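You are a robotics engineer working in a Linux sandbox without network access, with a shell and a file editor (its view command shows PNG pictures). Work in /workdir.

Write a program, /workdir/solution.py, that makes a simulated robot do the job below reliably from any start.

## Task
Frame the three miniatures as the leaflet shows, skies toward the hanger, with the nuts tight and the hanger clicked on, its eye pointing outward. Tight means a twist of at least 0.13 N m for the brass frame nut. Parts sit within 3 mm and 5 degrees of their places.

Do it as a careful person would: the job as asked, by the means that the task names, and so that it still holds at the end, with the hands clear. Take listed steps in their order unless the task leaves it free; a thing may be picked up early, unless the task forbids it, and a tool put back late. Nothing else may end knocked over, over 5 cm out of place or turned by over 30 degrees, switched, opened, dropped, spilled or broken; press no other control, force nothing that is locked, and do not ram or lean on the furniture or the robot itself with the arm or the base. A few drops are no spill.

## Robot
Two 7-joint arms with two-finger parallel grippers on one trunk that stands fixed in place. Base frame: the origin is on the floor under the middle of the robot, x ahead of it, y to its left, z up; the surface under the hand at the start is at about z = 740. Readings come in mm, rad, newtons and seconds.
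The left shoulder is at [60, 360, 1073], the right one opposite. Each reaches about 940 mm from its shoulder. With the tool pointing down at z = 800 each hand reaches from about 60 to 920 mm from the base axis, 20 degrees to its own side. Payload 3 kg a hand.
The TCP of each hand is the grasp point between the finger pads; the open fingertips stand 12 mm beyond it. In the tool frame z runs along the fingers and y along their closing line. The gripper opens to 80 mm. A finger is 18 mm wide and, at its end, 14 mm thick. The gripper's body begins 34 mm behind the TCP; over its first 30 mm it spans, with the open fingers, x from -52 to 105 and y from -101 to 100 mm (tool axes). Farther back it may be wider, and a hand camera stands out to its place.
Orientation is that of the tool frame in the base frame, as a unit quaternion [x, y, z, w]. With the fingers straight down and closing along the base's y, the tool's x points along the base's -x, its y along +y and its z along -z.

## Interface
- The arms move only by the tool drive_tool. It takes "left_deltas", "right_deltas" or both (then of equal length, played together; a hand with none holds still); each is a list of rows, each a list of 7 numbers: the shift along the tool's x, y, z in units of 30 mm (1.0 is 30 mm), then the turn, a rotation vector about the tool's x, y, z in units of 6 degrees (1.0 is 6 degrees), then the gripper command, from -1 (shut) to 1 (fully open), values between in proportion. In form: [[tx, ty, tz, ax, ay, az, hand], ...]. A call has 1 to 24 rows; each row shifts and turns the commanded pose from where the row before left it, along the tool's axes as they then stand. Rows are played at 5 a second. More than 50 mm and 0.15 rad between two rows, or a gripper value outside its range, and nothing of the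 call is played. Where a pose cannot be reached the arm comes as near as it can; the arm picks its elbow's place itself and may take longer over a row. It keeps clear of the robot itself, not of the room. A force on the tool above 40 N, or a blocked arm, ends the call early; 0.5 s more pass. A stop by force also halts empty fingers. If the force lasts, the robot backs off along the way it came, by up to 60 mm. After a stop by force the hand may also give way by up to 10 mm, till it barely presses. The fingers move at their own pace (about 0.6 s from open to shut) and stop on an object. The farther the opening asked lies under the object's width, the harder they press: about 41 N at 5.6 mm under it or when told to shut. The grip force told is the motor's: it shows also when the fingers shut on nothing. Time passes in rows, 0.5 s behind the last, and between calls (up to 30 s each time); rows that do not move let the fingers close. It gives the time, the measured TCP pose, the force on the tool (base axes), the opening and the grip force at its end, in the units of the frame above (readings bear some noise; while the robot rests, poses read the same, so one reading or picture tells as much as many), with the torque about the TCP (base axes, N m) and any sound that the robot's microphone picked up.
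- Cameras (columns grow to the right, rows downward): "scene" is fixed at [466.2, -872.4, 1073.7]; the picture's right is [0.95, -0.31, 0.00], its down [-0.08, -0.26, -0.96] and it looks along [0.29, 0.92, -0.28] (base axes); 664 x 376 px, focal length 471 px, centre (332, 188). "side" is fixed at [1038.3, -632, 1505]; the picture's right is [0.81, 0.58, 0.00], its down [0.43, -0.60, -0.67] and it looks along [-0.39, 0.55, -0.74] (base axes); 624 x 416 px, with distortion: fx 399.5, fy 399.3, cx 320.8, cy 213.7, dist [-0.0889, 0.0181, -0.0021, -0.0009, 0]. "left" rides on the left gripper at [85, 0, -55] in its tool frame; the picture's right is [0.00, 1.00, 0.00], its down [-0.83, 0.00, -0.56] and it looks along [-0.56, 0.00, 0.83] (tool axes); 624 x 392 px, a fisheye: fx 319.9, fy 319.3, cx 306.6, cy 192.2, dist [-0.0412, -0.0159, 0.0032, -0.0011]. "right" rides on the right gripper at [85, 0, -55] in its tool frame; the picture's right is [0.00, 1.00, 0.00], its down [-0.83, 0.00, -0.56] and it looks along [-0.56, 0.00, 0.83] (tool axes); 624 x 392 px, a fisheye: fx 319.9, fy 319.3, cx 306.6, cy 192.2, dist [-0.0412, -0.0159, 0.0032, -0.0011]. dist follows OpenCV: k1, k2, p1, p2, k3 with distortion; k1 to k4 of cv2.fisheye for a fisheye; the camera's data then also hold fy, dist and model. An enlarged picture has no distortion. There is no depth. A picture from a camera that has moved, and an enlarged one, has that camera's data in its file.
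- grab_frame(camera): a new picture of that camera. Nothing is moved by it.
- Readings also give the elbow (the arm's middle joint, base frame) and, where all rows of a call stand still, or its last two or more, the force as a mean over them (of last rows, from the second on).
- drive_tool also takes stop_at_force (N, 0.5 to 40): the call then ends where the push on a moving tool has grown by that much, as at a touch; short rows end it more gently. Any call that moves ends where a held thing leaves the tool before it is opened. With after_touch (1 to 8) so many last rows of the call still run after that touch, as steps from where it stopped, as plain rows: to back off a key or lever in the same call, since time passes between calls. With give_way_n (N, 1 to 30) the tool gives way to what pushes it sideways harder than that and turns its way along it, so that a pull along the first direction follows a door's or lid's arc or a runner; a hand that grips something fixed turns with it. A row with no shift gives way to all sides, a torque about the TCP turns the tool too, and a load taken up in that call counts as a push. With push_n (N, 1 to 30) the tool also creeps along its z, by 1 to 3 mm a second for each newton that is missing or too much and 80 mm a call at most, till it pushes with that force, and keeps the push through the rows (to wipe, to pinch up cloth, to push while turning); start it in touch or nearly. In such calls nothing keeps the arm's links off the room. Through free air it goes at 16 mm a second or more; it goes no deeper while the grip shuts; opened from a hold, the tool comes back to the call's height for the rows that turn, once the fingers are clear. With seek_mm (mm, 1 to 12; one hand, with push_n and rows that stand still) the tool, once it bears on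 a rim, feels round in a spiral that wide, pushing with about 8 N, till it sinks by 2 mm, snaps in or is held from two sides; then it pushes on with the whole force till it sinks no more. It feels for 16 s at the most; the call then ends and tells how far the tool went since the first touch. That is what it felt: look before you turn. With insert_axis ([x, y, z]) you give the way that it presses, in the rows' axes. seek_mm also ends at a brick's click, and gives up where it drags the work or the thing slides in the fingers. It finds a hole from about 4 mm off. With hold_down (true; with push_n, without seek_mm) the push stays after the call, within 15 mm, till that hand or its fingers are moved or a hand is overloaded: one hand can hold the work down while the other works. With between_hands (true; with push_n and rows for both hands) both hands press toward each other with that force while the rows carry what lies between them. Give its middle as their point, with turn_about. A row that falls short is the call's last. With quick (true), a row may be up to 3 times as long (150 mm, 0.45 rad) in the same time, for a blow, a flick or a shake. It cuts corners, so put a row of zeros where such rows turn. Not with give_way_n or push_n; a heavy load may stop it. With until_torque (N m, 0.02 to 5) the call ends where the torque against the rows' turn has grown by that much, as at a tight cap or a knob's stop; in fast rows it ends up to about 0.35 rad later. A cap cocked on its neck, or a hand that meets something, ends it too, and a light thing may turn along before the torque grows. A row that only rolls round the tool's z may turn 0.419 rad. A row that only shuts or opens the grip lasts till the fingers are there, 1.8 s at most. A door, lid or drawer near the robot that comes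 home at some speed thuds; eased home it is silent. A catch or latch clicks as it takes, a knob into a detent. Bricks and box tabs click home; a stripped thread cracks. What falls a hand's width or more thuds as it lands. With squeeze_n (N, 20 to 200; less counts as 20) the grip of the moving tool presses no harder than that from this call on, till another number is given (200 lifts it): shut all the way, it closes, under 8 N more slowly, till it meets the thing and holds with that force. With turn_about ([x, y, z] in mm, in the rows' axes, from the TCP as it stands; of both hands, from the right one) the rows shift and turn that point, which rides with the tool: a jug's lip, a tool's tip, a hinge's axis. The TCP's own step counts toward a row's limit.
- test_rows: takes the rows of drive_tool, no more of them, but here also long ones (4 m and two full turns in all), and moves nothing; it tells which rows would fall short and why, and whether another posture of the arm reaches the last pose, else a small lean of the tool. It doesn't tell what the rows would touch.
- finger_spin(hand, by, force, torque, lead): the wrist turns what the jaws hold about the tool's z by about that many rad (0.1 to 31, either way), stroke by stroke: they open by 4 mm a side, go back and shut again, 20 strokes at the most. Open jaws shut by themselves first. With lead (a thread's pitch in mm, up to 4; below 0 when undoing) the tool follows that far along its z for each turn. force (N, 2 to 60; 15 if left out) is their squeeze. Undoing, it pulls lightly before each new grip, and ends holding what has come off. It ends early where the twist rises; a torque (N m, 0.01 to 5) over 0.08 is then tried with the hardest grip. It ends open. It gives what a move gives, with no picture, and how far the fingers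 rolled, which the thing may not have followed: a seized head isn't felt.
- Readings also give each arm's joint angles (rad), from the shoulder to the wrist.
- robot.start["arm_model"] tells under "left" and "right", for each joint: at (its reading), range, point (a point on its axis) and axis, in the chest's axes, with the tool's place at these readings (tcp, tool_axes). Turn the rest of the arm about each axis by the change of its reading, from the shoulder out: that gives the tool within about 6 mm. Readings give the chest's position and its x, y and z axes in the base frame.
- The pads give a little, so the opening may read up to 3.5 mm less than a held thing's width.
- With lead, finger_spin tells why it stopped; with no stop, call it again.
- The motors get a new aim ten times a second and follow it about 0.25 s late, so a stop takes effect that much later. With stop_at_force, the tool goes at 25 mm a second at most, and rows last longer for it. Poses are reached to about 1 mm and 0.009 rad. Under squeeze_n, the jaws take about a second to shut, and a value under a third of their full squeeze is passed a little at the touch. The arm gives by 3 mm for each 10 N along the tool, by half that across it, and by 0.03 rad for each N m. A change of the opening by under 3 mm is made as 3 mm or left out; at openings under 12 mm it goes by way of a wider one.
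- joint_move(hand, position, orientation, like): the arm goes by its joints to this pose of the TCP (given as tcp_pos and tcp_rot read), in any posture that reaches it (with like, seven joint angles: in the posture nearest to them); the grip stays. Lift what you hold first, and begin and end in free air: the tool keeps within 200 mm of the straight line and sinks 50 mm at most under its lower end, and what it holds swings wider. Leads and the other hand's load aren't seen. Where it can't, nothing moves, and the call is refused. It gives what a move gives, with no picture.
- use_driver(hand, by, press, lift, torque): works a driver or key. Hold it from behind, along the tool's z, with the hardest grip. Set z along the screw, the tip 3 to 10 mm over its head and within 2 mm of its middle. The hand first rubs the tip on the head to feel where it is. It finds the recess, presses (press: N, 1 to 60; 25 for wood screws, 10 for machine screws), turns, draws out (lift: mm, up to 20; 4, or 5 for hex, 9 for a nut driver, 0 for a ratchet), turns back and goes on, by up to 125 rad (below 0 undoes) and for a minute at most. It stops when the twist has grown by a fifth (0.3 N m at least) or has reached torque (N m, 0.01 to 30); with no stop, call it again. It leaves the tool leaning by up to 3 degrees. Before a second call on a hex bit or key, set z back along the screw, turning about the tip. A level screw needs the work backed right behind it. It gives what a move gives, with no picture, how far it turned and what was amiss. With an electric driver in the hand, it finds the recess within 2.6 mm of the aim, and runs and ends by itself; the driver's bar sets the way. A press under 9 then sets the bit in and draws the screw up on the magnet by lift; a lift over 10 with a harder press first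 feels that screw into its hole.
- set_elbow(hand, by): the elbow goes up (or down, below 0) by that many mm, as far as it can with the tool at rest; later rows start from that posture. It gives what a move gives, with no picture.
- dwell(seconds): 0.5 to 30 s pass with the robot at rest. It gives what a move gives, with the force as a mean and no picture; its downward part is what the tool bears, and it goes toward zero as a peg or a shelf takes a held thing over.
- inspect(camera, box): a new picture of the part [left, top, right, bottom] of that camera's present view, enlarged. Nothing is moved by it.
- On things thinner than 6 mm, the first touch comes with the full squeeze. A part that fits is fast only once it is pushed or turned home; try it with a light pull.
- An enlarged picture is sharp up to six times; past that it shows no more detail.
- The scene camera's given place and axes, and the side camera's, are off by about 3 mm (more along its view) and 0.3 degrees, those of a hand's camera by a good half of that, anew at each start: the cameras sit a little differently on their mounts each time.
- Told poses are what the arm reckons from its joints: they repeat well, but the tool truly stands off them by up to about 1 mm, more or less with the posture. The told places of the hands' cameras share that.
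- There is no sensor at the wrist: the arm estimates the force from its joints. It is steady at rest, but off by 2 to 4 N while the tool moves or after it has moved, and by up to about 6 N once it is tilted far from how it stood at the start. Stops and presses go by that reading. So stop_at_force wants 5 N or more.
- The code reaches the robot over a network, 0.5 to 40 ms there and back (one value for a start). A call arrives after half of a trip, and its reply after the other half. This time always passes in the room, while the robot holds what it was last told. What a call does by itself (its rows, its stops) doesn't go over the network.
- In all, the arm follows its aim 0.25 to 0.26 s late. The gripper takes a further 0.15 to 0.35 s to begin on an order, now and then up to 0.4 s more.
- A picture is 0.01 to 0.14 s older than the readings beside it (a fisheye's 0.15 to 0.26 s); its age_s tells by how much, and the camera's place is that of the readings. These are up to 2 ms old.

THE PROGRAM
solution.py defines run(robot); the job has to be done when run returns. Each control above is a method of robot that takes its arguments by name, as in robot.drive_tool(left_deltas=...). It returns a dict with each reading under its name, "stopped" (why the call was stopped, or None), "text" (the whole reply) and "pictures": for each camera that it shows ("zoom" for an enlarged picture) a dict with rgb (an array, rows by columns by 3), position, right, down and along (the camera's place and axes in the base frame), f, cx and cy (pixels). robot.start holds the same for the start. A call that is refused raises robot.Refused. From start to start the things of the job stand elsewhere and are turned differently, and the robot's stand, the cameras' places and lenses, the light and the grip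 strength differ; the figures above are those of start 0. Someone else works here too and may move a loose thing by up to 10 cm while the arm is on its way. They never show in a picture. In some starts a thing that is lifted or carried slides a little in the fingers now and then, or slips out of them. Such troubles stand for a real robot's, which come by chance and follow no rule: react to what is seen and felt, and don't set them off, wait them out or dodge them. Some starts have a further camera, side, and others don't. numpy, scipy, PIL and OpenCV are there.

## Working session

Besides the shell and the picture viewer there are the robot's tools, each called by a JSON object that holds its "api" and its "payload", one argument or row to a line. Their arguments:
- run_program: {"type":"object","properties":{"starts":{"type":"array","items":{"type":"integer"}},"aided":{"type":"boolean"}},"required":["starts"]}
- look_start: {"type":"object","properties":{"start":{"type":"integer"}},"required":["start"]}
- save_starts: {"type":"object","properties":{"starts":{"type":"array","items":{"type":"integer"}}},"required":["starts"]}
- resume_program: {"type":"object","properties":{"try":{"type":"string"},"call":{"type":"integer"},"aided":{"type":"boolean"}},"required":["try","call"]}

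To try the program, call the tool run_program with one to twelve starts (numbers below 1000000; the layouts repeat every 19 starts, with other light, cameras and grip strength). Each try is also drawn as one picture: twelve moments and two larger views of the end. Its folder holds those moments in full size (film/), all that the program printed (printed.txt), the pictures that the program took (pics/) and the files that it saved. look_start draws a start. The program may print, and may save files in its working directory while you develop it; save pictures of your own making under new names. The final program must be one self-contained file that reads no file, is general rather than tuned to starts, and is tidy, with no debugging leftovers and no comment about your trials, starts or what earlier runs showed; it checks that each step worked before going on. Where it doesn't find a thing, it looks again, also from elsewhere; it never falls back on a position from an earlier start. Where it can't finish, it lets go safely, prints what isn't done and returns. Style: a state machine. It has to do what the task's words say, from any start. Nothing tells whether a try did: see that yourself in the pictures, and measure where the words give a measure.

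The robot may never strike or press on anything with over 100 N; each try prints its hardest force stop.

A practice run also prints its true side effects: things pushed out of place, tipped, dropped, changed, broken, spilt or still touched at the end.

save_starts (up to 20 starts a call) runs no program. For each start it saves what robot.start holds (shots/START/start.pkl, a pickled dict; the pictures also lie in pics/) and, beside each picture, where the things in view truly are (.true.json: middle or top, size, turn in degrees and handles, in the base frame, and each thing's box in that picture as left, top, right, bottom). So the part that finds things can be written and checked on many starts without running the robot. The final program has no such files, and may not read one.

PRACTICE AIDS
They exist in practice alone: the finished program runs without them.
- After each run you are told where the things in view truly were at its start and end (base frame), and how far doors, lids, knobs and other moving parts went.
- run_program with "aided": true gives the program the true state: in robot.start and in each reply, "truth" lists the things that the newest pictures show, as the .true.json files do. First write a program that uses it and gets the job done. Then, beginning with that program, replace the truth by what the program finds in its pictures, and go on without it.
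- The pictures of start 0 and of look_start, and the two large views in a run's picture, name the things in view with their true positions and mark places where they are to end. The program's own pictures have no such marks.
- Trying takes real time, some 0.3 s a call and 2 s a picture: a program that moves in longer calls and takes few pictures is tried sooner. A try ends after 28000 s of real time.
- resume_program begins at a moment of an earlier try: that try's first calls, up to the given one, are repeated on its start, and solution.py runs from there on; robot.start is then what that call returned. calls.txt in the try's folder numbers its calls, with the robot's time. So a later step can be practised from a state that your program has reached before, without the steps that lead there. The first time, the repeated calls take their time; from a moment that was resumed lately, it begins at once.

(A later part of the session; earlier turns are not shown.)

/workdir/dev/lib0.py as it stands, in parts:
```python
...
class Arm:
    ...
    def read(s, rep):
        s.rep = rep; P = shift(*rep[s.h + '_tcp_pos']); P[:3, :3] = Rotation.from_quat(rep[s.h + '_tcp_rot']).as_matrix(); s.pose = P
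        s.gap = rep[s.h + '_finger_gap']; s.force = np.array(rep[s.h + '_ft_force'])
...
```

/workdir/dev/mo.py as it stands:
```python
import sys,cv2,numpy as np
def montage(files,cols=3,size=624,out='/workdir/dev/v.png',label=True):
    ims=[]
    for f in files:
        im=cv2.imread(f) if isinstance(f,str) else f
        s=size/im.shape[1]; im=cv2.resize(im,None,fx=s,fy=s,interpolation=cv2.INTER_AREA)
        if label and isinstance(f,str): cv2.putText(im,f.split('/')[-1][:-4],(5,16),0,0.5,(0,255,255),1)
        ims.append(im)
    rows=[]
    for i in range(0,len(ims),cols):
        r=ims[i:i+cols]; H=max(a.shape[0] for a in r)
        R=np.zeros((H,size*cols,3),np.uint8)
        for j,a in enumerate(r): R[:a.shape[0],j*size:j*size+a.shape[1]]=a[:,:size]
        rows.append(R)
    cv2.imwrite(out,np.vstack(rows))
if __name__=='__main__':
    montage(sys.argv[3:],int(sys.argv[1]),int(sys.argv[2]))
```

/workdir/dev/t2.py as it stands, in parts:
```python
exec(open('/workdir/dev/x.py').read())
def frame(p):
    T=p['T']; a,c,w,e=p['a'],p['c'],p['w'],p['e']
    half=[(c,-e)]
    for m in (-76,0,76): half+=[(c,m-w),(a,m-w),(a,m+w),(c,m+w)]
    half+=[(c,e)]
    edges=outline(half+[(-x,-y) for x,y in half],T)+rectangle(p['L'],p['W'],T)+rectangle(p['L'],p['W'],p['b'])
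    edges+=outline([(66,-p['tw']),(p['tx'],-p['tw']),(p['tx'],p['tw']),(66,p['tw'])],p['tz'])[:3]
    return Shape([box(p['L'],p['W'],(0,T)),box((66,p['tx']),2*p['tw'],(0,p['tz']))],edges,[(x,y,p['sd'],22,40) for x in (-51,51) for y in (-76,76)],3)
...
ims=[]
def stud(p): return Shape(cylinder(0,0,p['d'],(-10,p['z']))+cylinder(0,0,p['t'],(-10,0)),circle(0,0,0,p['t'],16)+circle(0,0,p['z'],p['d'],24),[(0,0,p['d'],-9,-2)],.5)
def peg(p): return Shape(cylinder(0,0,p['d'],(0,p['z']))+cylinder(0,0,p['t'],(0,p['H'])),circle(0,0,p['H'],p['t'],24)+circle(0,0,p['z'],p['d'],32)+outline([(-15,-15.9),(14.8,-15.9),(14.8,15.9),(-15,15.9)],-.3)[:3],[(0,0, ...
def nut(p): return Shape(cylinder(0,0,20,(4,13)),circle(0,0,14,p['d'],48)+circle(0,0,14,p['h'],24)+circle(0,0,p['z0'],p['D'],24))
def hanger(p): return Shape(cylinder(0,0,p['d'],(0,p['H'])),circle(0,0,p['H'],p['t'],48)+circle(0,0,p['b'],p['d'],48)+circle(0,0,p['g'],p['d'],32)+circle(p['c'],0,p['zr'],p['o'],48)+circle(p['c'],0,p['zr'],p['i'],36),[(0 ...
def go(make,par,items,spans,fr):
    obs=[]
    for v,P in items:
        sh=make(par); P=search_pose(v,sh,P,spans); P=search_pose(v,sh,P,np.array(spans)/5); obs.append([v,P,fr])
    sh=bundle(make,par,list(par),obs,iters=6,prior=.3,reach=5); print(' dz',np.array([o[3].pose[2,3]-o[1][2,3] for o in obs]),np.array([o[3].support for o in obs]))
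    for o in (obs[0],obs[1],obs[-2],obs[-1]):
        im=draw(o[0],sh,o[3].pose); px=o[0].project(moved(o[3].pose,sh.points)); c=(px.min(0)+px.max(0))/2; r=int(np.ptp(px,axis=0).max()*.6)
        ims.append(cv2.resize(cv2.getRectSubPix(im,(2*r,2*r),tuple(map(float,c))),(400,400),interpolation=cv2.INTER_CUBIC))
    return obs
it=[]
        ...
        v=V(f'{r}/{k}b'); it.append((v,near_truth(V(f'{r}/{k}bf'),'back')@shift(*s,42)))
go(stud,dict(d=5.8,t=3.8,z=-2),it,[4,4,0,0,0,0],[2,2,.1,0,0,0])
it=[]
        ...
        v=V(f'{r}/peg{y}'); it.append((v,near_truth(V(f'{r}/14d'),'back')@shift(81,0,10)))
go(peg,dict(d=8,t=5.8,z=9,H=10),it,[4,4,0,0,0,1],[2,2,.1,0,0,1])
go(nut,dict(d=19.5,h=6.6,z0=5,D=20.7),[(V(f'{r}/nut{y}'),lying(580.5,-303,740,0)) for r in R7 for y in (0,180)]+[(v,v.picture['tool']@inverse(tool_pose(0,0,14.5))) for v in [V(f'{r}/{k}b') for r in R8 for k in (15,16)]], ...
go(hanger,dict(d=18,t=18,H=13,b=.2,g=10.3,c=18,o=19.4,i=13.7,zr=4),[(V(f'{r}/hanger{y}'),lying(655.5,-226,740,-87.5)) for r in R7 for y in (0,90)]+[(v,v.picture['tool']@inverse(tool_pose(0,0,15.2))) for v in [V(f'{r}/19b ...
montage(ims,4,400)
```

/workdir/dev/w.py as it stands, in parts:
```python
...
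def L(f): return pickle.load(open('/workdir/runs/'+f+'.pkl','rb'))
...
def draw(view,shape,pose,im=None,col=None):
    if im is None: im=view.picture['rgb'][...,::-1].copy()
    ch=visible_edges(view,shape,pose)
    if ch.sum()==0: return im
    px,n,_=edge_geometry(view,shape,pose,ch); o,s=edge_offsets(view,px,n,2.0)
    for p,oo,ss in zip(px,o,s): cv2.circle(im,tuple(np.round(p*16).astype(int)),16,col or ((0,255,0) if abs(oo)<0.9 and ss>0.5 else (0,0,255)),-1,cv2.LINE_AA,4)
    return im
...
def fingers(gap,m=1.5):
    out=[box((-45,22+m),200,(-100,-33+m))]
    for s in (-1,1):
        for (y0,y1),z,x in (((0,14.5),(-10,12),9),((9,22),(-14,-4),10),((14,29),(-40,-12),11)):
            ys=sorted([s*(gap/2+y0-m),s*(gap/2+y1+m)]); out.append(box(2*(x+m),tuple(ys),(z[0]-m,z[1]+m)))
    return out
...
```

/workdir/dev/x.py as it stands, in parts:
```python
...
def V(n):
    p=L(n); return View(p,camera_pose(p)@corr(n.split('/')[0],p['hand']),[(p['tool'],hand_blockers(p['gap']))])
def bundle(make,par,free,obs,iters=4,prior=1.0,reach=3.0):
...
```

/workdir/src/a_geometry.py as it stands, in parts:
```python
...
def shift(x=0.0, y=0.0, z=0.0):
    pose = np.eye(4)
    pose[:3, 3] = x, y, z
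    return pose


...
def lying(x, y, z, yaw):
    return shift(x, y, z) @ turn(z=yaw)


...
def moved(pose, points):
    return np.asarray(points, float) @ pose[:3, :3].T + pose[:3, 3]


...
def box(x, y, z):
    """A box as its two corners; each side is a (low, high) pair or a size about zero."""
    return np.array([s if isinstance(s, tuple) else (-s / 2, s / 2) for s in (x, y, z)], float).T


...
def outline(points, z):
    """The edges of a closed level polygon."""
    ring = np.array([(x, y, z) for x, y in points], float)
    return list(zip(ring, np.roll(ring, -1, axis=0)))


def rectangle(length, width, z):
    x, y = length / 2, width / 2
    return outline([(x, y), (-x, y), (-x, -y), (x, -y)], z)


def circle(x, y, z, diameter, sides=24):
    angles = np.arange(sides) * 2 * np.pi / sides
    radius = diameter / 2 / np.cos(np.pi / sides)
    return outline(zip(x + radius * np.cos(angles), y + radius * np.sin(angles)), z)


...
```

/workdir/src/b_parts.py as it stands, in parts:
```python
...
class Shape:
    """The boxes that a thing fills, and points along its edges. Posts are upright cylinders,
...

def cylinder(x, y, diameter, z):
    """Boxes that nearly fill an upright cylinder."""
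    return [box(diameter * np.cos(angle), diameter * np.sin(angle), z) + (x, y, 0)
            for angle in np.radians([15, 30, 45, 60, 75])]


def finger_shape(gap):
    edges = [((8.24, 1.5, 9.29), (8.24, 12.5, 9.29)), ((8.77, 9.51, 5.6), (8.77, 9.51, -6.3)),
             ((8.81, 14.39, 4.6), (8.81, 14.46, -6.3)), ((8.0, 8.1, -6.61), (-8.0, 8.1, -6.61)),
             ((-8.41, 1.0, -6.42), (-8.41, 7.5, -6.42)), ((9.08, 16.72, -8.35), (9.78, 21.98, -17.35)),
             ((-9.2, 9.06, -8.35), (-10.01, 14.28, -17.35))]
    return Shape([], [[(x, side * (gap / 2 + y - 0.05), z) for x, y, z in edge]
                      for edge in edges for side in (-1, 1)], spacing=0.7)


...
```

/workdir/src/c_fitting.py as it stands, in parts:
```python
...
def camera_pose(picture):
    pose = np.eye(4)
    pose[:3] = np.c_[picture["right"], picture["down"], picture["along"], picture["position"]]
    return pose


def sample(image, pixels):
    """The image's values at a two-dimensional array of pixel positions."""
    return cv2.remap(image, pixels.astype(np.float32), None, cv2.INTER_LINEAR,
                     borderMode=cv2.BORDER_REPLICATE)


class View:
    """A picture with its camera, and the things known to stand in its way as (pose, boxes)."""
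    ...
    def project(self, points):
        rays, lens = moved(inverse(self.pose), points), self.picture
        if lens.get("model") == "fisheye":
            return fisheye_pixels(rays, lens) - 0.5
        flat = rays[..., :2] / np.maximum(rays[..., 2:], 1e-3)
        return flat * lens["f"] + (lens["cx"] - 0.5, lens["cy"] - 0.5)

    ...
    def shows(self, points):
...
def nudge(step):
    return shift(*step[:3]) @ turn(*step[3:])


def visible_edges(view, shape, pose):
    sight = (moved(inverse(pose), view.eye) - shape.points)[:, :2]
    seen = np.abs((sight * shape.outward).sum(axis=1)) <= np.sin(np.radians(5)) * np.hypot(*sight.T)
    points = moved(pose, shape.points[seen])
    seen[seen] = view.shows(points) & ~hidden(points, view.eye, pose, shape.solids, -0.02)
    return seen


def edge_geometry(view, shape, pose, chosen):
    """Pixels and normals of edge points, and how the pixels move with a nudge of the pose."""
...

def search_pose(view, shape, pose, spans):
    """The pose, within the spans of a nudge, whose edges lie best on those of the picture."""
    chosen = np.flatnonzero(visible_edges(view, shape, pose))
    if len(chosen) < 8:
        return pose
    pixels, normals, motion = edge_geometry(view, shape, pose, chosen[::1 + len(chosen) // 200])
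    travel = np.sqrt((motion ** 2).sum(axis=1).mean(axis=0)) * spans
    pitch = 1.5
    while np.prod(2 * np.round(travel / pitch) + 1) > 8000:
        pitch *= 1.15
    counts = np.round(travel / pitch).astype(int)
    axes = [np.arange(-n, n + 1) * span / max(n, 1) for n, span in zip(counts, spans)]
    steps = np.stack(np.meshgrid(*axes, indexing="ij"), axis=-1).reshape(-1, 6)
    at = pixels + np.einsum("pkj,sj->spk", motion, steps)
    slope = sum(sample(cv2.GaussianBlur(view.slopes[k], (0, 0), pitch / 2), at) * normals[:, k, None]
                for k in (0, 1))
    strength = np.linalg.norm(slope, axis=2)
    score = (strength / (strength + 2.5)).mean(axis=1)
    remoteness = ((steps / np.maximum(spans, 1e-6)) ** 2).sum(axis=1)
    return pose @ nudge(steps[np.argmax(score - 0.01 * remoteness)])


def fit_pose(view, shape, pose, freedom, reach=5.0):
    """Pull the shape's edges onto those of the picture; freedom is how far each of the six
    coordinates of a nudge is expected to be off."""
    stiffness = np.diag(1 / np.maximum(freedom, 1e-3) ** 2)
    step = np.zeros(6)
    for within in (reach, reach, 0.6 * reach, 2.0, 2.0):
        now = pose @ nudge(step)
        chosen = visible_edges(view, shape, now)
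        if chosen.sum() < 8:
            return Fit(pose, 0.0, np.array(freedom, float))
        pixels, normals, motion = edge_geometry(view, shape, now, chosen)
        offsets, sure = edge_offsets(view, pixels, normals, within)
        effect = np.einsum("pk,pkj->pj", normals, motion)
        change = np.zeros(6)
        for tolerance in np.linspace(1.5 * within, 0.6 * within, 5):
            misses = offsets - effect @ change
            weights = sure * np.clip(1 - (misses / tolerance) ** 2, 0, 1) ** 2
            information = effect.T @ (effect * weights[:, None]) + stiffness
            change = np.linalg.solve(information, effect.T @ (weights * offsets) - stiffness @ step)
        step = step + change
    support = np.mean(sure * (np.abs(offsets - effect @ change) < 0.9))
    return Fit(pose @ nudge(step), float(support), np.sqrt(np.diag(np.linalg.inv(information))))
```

View /workdir/dev/v.png

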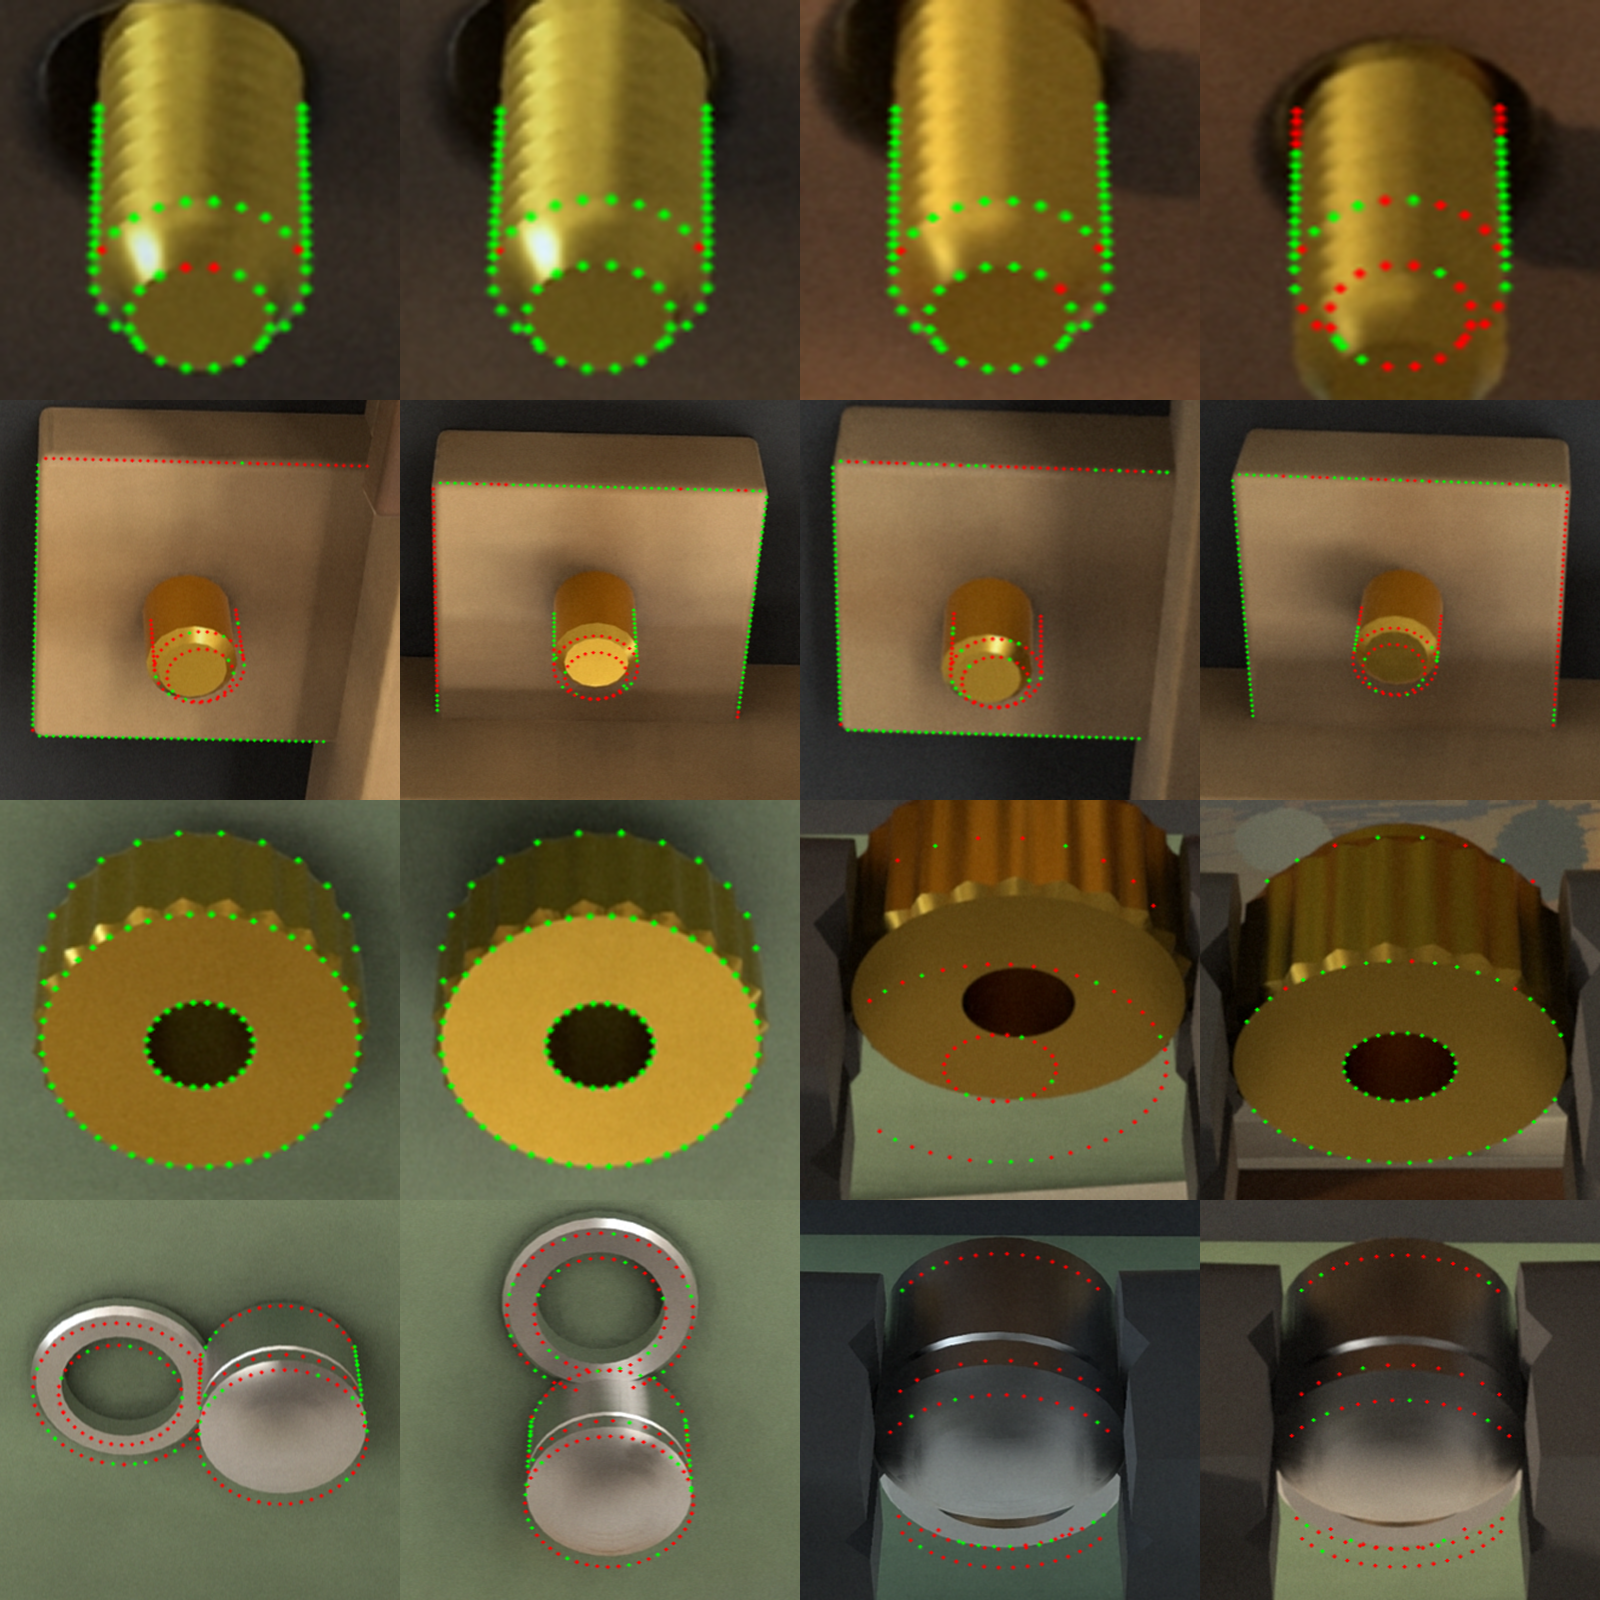

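```bash
cd /workdir; python3 - <<'E'
s=open('/workdir/src/c_fitting.py').read()
a=s.index("def search_pose"); b=s.index("def fit_pose")
s=s[:a]+'''def search_poses(view, shape, pose, spans, count):
    """The poses, within the spans of a nudge, whose edges lie best on those of the picture."""
    chosen = np.flatnonzero(visible_edges(view, shape, pose))
    if len(chosen) < 8:
        return [pose]
    pixels, normals, motion = edge_geometry(view, shape, pose, chosen[::1 + len(chosen) // 200])
    travel = np.sqrt((motion ** 2).sum(axis=1).mean(axis=0)) * spans
    pitch = 1.5
    while np.prod(2 * np.round(travel / pitch) + 1) > 8000:
        pitch *= 1.15
    counts = np.round(travel / pitch).astype(int)
    axes = [np.arange(-n, n + 1) * span / max(n, 1) for n, span in zip(counts, spans)]
    steps = np.stack(np.meshgrid(*axes, indexing="ij"), axis=-1).reshape(-1, 6)
    at = (pixels + np.tensordot(steps, motion, (1, 2))).astype(np.float32)
    slope = sum(sample(cv2.GaussianBlur(view.slopes[k], (0, 0), pitch / 2), at)
                * normals[:, k, None].astype(np.float32) for k in (0, 1))
    strength = np.linalg.norm(slope, axis=2)
    remoteness = ((steps / np.maximum(spans, 1e-6)) ** 2).sum(axis=1)
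    score = (strength / (strength + 2.5)).mean(axis=1) - 0.01 * remoteness
    found = []
    for _ in range(count):
        best = np.argmax(score)
        found.append(pose @ nudge(steps[best]))
        score[np.abs(at[:, ::8] - at[best, ::8]).max(axis=(1, 2)) < 3 * pitch] = -1
    return found


'''+s[b:].rstrip()+'''


def find_pose(view, shape, guess, spans, freedom):
    """The best fit at the guess or within the spans round it."""
    best = fit_pose(view, shape, guess, freedom)
    for rough in search_poses(view, shape, guess, np.array(spans, float), 4):
        if best.support > 0.93:
            break
        fine, = search_poses(view, shape, rough, np.divide(spans, 5), 1)
        fit = fit_pose(view, shape, fine, freedom)
        if fit.support > best.support + 0.02:
            best = fit
    return best

'''
s=s.replace("def fit_pose(view, shape, pose, freedom, reach=5.0):","def fit_pose(view, shape, pose, freedom, reach=3.5):")
open('/workdir/src/c_fitting.py','w').write(s)
E
cat >> dev/x.py <<'E'
def search_pose(v,sh,P,spans): return search_poses(v,sh,P,np.array(spans,float),1)[0]
E
python3 - <<'E'
s=open('/workdir/dev/t2.py').read()
s=s[:s.index('def frame')]+s[s.index('ims=[]'):]
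s=s.replace("P=search_pose(v,sh,P,spans); P=search_pose(v,sh,P,np.array(spans)/5);","P=find_pose(v,sh,P,spans,fr).pose;")
s=s.replace("outline([(-15,-15.9),(14.8,-15.9),(14.8,15.9),(-15,15.9)],-.3)","outline([(-15,-15.9),(p['x'],-15.9),(p['x'],15.9),(-15,15.9)],-.2)").replace("dict(d=8,t=5.8,z=9,H=10)","dict(d=8,t=5.8,z=8,H=9,x=14.2)").replace("dict(d=5.8,t=3.8,z=-2)","dict(d=6,t=4,z=-1.5)")
s=s.replace("cylinder(0,0,p['d'],(0,p['H'])),circle(0,0,p['H'],p['t'],48)","cylinder(0,0,p['d'],(0,13)),circle(0,0,13,p['t'],48)").replace("H=13,b=.2,g=10.3","b=.5,g=10.5").replace("[3,3,0,0,0,0],[2,2,.4","[5,3,0,0,0,0],[2,2,.4").replace("montage(ims,4,400)","montage(ims[4:8]+ims[12:],4,400)")
open('/workdir/dev/t2.py','w').write(s)
E
python3 dev/t2.py
```

```text
{'d': 6.07, 't': 4.03, 'z': -1.52} support 0.89 0.57
 dz [-0.01 -0.03 -0.   -0.   -0.03 -0.    0.    0.03] [0.94 0.95 0.95 0.96 0.57 0.92 0.96 0.91]
{'d': 7.98, 't': 5.94, 'z': 8.16, 'H': 9.25, 'x': 14.1} support 0.72 0.54
 dz [ 0.16  0.32  0.11  0.08  0.19 -0.01 -0.07  0.4 ] [0.77 0.72 0.68 0.82 0.69 0.54 0.74 0.83]
{'d': 19.52, 'h': 6.6, 'z0': 5.45, 'D': 20.3} support 0.91 0.47
 dz [ 0.12  0.08  0.14  0.11  0.1   0.22  0.05  0.03 -0.29  0.01  0.05  0.01 -0.2  -0.06] [0.99 0.99 0.95 0.98 0.87 0.96 0.95 0.99 0.47 0.96 0.9  0.91 0.9  0.88]
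{'d': 17.92, 't': 17.97, 'b': 1.56, 'g': 10.24, 'c': 17.92, 'o': 19.5, 'i': 13.78, 'zr': 4.03} support 0.86 0.58
 dz [ 0.07  0.04  0.14  0.05  0.19  0.17  0.05  0.02  0.45 -0.05 -0.14] [0.93 0.88 0.95 0.9  0.82 0.86 0.91 0.88 0.58 0.89 0.84]
```

View /workdir/dev/v.png

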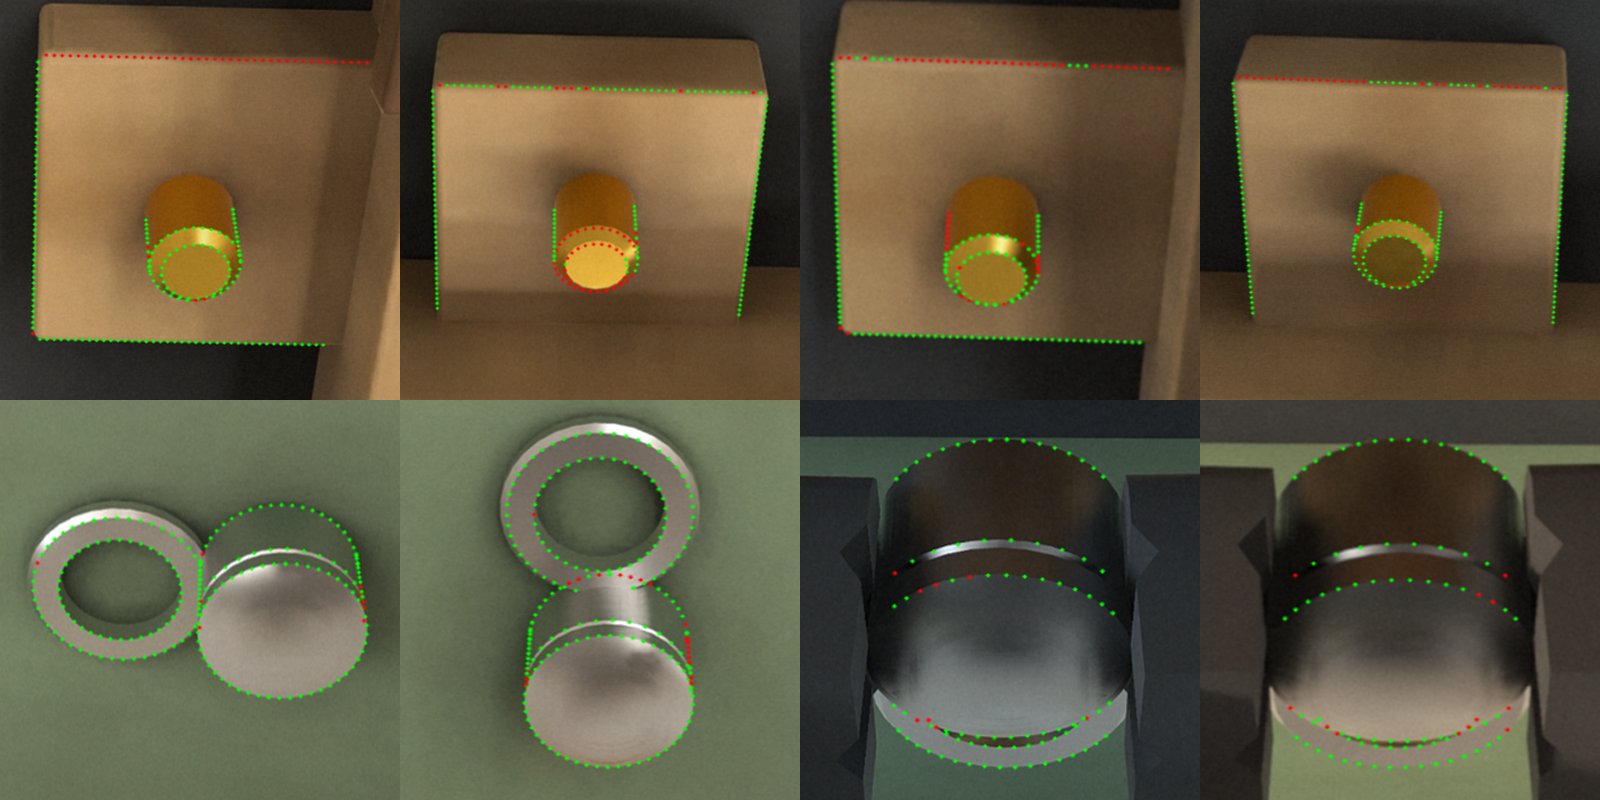

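```bash
cd /workdir; cat > dev/t.py <<'E'
exec(open('/workdir/dev/x.py').read())
def nut(p): return Shape(cylinder(0,0,20,(p['z0'],-.5))+cylinder(0,0,p['c'],(p['b'],-.5)),circle(0,0,0,19.6,48)+circle(0,0,0,6.6,24)+circle(0,0,p['z0'],p['D'],24)+circle(0,0,p['b'],p['c'],48),[(0,0,p['c'],-13,-9.5),(0,0,p['D'],-8,-1)],.4)
par=dict(z0=-8.5,D=20.6,b=-13,c=14); obs=[]
for n,P in (('008_start15/side16_2',(623,-86,787.5)),('008_start15/side17_2',(619.7,65.3,787.5)),('008_start34/side15_2',(722.5,73.9,787.5)),('008_start53/side15_2',(722.4,77.3,787.5))):
    p=L(n); v=View(p,camera_pose(p)); f=find_pose(v,nut(par),shift(*P),[9,0,9,0,0,0],[2,10,2,0,0,0]); obs.append([v,f.pose,[2,10,2,0,0,0]])
sh=bundle(nut,par,list(par),obs,iters=6,prior=.5,reach=4)
montage([cv2.resize(draw(o[0],sh,o[3].pose)[40:260,180:480],None,fx=2,fy=2) for o in obs[:3]],3,600)
E
python3 dev/t.py
```

```text
{'z0': -8.2, 'D': 20.97, 'b': -12.45, 'c': 14.22} support 0.84 0.77
```

View /workdir/dev/v.png

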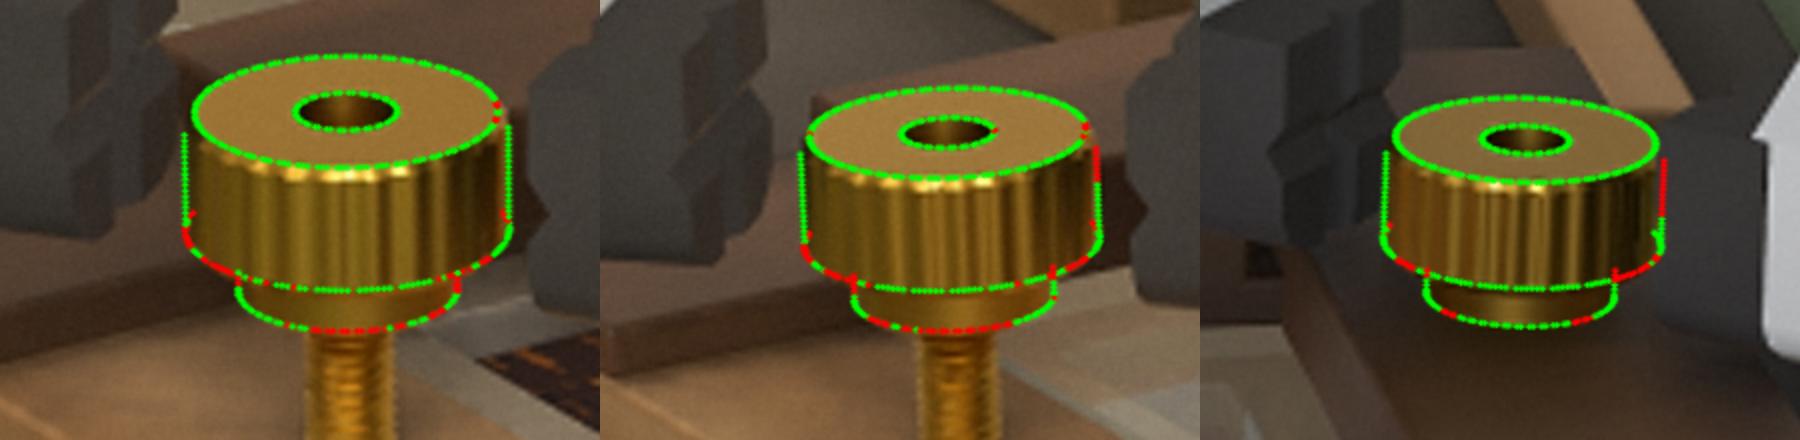

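```bash
cd /workdir; python3 - <<'E'
s=open('/workdir/src/b_parts.py').read()
head=s[:s.index("def finger_shape")]
body='''def flat_shape(bottom, top):
    return Shape([box(79.85, 55.9, (0, top))], rectangle(79.85, 55.9, top) + rectangle(79.85, 55.9, bottom))


def spacer_shape():
    solids = [box((32, 39.95), 55.95, (0, 3.9)), box(79.9, (21, 27.97), (0, 3.9))]
    edges = [rectangle(*size, z) for size in ((79.9, 55.95), (64, 42)) for z in (0.5, 3.9)]
    return Shape(mirrored(solids[:1], 0) + mirrored(solids[1:], 1), sum(edges, []))


def bar_shape():
    solids = [box(56, 18, (0, 7.5)), box(131.8, 25.9, (7.5, 11.9)), box(70.5, 25.9, (7.5, 16.85))]
    edges = rectangle(131.8, 25.9, 7.5) + rectangle(70.5, 25.9, 16.85)
    for side in (-1, 1):
        edges += [np.add(edge, (side * 50.575, 0, 0)) for edge in rectangle(30.65, 25.9, 11.9)]
    return Shape(solids, edges)


def rail_shape():
    holes = circle(76, 0, 9.9, 7.5, 16) + circle(-76, 0, 9.9, 7.5, 16)
    return Shape([box(273.8, 29.9, (0, 9.9))], rectangle(273.8, 29.9, 9.9) + holes)


def nut_shape():
    edges = circle(0, 0, 13, 19.6, 48) + circle(0, 0, 13, 6.6) + circle(0, 0, 4.4, 20.4)
    return Shape(cylinder(0, 0, 20, (4, 12.5)) + [box(10, 10, (0, 13))], edges)


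def hanger_shape():
    cap = circle(0, 0, 12, 18, 48) + circle(0, 0, 9.2, 18, 32) + circle(0, 0, 0.5, 18, 48)
    eye = circle(18, 0, 3, 19.6, 48) + circle(18, 0, 3, 13.85, 36)
    return Shape(cylinder(0, 0, 18, (0, 12)) + cylinder(18, 0, 19, (0, 3)), cap + eye, [(0, 0, 18, 0, 11)], 1)


def frame_shape():
    top, pocket, channel, half_width, end = 21.85, 40.72, 28.58, 28.84, 123.5
    rim, teeth = [(channel, -end)], [-end]
    for y in sorted(POCKETS):
        low, high = y - half_width, y + half_width
        rim += [(channel, low), (pocket, low), (pocket, high), (channel, high)]
        teeth += [low, high]
    rim, teeth = rim + [(channel, end)], teeth + [end]
    edges = outline(rim + [(-x, -y) for x, y in rim], top)
    edges += rectangle(131.6, 273.9, top) + rectangle(131.6, 273.9, 0)
    edges += outline([(66, -15.9), (95.9, -15.9), (95.9, 15.9), (66, 15.9)], 9.7)[:3]
    side = [box((pocket, 65.8), 273.9, (0, top))]
    side += [box((channel, pocket), span, (0, top)) for span in zip(teeth[::2], teeth[1::2])]
    solids = mirrored(side, 0) + mirrored([box(131.6, (end, 136.95), (0, top))], 1)
    solids += [box(90, 260, (0, 10)), box((60, 95.9), 31.8, (0, 9.7)), box((79, 85), 6, (0, 19))]
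    solids += [box(4, 4, (0, STUD_TOP)) + (x, y, 0) for x, y in STUDS]
    return Shape(solids, edges, [(x, y, 6, 22, 40) for x, y in STUDS], 3)


def post_shape(diameter, length, bevel, edges=()):
    """A stud or peg with a bevelled tip, from the middle of that tip."""
    solids = cylinder(0, 0, diameter, (-length, -bevel)) + cylinder(0, 0, diameter - 2, (-length, 0))
    tip = circle(0, 0, 0, diameter - 2) + circle(0, 0, -bevel, diameter)
    return Shape(solids, tip + list(edges), [(0, 0, diameter, -length, -2)], 0.7)


@dataclass(eq=False)
class Kind:
    name: str
    shape: Shape
    count: int
    period: float            # it looks the same after this turn; 0 if it is round
    swatches: list           # (x, y, z) on it, with the hue seen there
    width: float = 56.0      # between the fingers
    tips: float = 0.0        # how high above its underside the fingertips hold it
    lead_in: float = 0.0     # how high above its seat it first meets the frame
    tilts: tuple = (0,)      # of the hand that seats it
    slides: tuple = (0,)     # of the grip along it
    standoff: float = 55.0   # from how far above the grip it is looked at

    @property
    def radius(self):
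        return np.hypot(*self.shape.points[:, :2].T).max()


POCKETS = (76, 0, -76)
STUDS = ((51, 76), (-51, -76), (-51, 76), (51, -76))
STUD_TOP = 42.0
PEG_TIP = shift(81.9, 0, 19.1)
STUD = post_shape(6.0, 9, 1.5)
PEG = post_shape(8.0, 9, 1.1)


def miniature(name, sky, ground):
    swatches = [((30, 0, 5), sky), ((-30, 0, 5), ground)]
    return Kind(f"{name} miniature", TILE, 1, 360, swatches, tips=0.5, lead_in=12)


TILE = flat_shape(0.45, 4.95)
WALNUT, BEECH, CREAM, BRASS, STEEL = (0.4, -0.3), (0.25, -0.4), (0.05, -0.15), (0.25, -1.1), (0.0, 0.0)
PINK = miniature("pink", (0.3, 0.15), (0.1, 0.15))
BLUE = miniature("blue", (-0.5, 0.35), (-0.3, -0.55))
ORANGE = miniature("orange", (0.9, -0.65), (0.45, -0.1))
SPACER = Kind("spacer", spacer_shape(), 3, 180, [((x, 0, 4), CREAM) for x in (-36, 36)], tips=0.2, lead_in=7)
PANE = Kind("pane", flat_shape(0.7, 2.8), 3, 180, [], tips=-0.2, lead_in=3)
BAR = Kind("bar", bar_shape(), 4, 180, [((x, 0, 14), WALNUT) for x in (-50, 0, 50)], width=26, tips=9,
           lead_in=8, tilts=(0, 8, -8, 16, -16), slides=(0, 15, -15))
RAIL = Kind("rail", rail_shape(), 2, 180, [((x, 0, 10), WALNUT) for x in (-120, -40, 40, 120)], width=30,
            tips=2.5, lead_in=20, standoff=110)
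NUT = Kind("nut", nut_shape(), 4, 0, [((x, 0, 13), BRASS) for x in (-6.5, 6.5)], width=21, tips=3,
           lead_in=10, standoff=40)
HANGER = Kind("hanger", hanger_shape(), 1, 360, [((0, 0, 12), STEEL)], width=18, tips=3, lead_in=9,
              tilts=(0, 8, -8, 15, -15), standoff=40)
FRAME = Kind("frame", frame_shape(), 1, 360, [((x, y, 22), BEECH) for x in (-20, 20) for y in (-132, 132)],
             standoff=110)
KINDS = (FRAME, RAIL, BAR, PINK, BLUE, ORANGE, SPACER, PANE, NUT, HANGER)

# The leaflet's steps: each part with its seat in the frame, whose x points to the hanger.
LEAFLET = ([(kind, shift(0, y, 10)) for kind, y in zip((PINK, BLUE, ORANGE), POCKETS)]
           + [(SPACER, shift(0, y, 15)) for y in POCKETS]
           + [(PANE, shift(0, y, 19)) for y in POCKETS]
           + [(BAR, shift(0, y, 14.2)) for y in (114, 38, -38, -114)]
           + [(RAIL, lying(x, 0, 22, 90)) for x in (51, -51)]
           + [(NUT, shift(x, y, 32)) for x, y in STUDS]
           + [(HANGER, shift(81.9, 0, 10))])

FINGERTIP = 12.4


def finger_shape(gap):
    edges = [((8.24, 1.5, 9.84), (8.24, 12.5, 9.84)), ((8.77, 9.51, 6.2), (8.77, 9.51, -5.8)),
             ((8.81, 14.39, 5.2), (8.81, 14.46, -5.8)), ((8.0, 8.1, -6.06), (-8.0, 8.1, -6.06)),
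             ((-8.41, 1.0, -5.87), (-8.41, 7.5, -5.87)), ((9.08, 16.72, -7.8), (9.78, 21.98, -16.8)),
             ((-9.2, 9.06, -7.8), (-10.01, 14.28, -16.8))]
    return Shape([], [[(x, side * (gap / 2 + y - 0.05), z) for x, y, z in edge]
                      for edge in edges for side in (-1, 1)], spacing=0.7)


def hand_blockers(gap):
    """What the hand hides from its own camera."""
    finger = [box(20, (-1, 15.5), (-12, 13)), box(22, (8, 23), (-16, -4)), box(24, (13, 30), (-42, -12))]
    return [box((-45, 23), 200, (-100, -32.5))] + mirrored(np.add(finger, (0, gap / 2, 0)), 1)


def hand_solids(gap):
    """The room that the hand takes up: body, camera and fingers."""
    finger = [box(13, (0, 14.5), (0, FINGERTIP)), box(18, (0, 14.5), (-40, 10)),
              box(20, (0, 22), (-40, -7)), box(22, (0, 29), (-40, -17))]
    body = [box((-52, 32), 202, (-220, -34)), box((32, 112), 50, (-220, -44))]
    return body + mirrored(np.add(finger, (0, gap / 2, 0)), 1)

'''
head=head.replace('''def cylinder(''','''def mirrored(solids, axis):
    """The boxes together with their mirror images."""
    flip = np.where(np.arange(3) == axis, -1, 1)
    return [*solids, *(np.sort(solid * flip, axis=0) for solid in solids)]


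def cylinder(''')
open('/workdir/src/b_parts.py','w').write(head+body)
E
cat > dev/t.py <<'E'
exec(open('/workdir/dev/x.py').read())
import json,collections
print({tuple(t['foot_top_z']) for s in range(19) for t in (lambda d: d if isinstance(d,list) else d.get('things',d))(json.load(open(glob.glob(f'/workdir/shots/{s}/pics/*scene*.true.json')[0])))})
def hue(rgb):
    l=np.log(np.asarray(rgb,float)+8); return l[...,[0,2]]-l[...,[1]]
R=collections.defaultdict(list)
for r in R6:
    T=L(f'{r}/truth'); T=T if isinstance(T,list) else T['truth']
    for h in ('left','right'):
        vs=[V(f'{r}/sv_{h}{i}') for i in range(4)]; gs=[]
        for v in vs:
            H=hue(v.image[20:250,100:520]).reshape(-1,2); m=H.max(1)<-.05; gs.append(np.median(H[m],0))
        g=np.median(gs,0); R['green'].append(g)
        for v in vs:
          for t in v.picture['truth']:
            k=[k for k in KINDS if k.name.split()[0] in t['name'].split()[0:1] and 'mini' in k.name or t['name'].endswith(k.name) or (t['name']=='frame back' and k is FRAME)][0]
            P=lying(*t['centre'][:2],t['foot_top_z'][0],t['yaw']+90*(k is not RAIL))@shift(-15*(k is FRAME))
            for i,(pt,_) in enumerate(k.swatches):
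                n=6 if 'mini' in k.name else 2
                q=moved(P,np.array([[x,y*(3 if n==6 else 1),0] for x in np.linspace(-n,n,5) for y in np.linspace(-n,n,7)])+pt)
                if v.shows(q).all() and np.hypot(*(q[0]-v.eye)[:2])<230: R[k.name+(str(i) if n==6 else '')].append(np.median(hue(sample(v.image,v.project(q)[None])[0]),0)-g)
for k,v in R.items(): v=np.array(v); print(k,len(v),v.mean(0),v.std(0),v.min(0),v.max(0))
E
python3 dev/t.py
```

```text
{(752.0, 756.0), (740.0, 757.0), (738.0, 761.0), (742.0, 784.0), (740.0, 750.0), (752.0, 755.0), (752.0, 757.0)}
green 20 [-0.12 -0.23] [0.03 0.05] [-0.17 -0.3 ] [-0.05 -0.15]
spacer 124 [0.17 0.11] [0.01 0.01] [0.15 0.06] [0.2  0.13]
pink miniature0 17 [0.46 0.43] [0.01 0.01] [0.43 0.42] [0.48 0.44]
pink miniature1 19 [0.12 0.19] [0.01 0.02] [0.1  0.16] [0.15 0.24]
orange miniature0 15 [ 0.87 -0.27] [0.02 0.05] [ 0.83 -0.36] [ 0.9  -0.16]
orange miniature1 17 [0.38 0.16] [0.02 0.01] [0.33 0.14] [0.4  0.18]
frame 62 [ 0.33 -0.12] [0.02 0.02] [ 0.29 -0.18] [ 0.37 -0.08]
blue miniature0 19 [-0.27  0.63] [0.02 0.02] [-0.3   0.61] [-0.23  0.66]
blue miniature1 19 [-0.19 -0.3 ] [0.01 0.03] [-0.21 -0.36] [-0.17 -0.24]
rail 184 [ 0.38 -0.02] [0.03 0.04] [ 0.29 -0.11] [0.44 0.08]
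bar 129 [ 0.4  -0.04] [0.03 0.04] [ 0.32 -0.13] [0.47 0.07]
```

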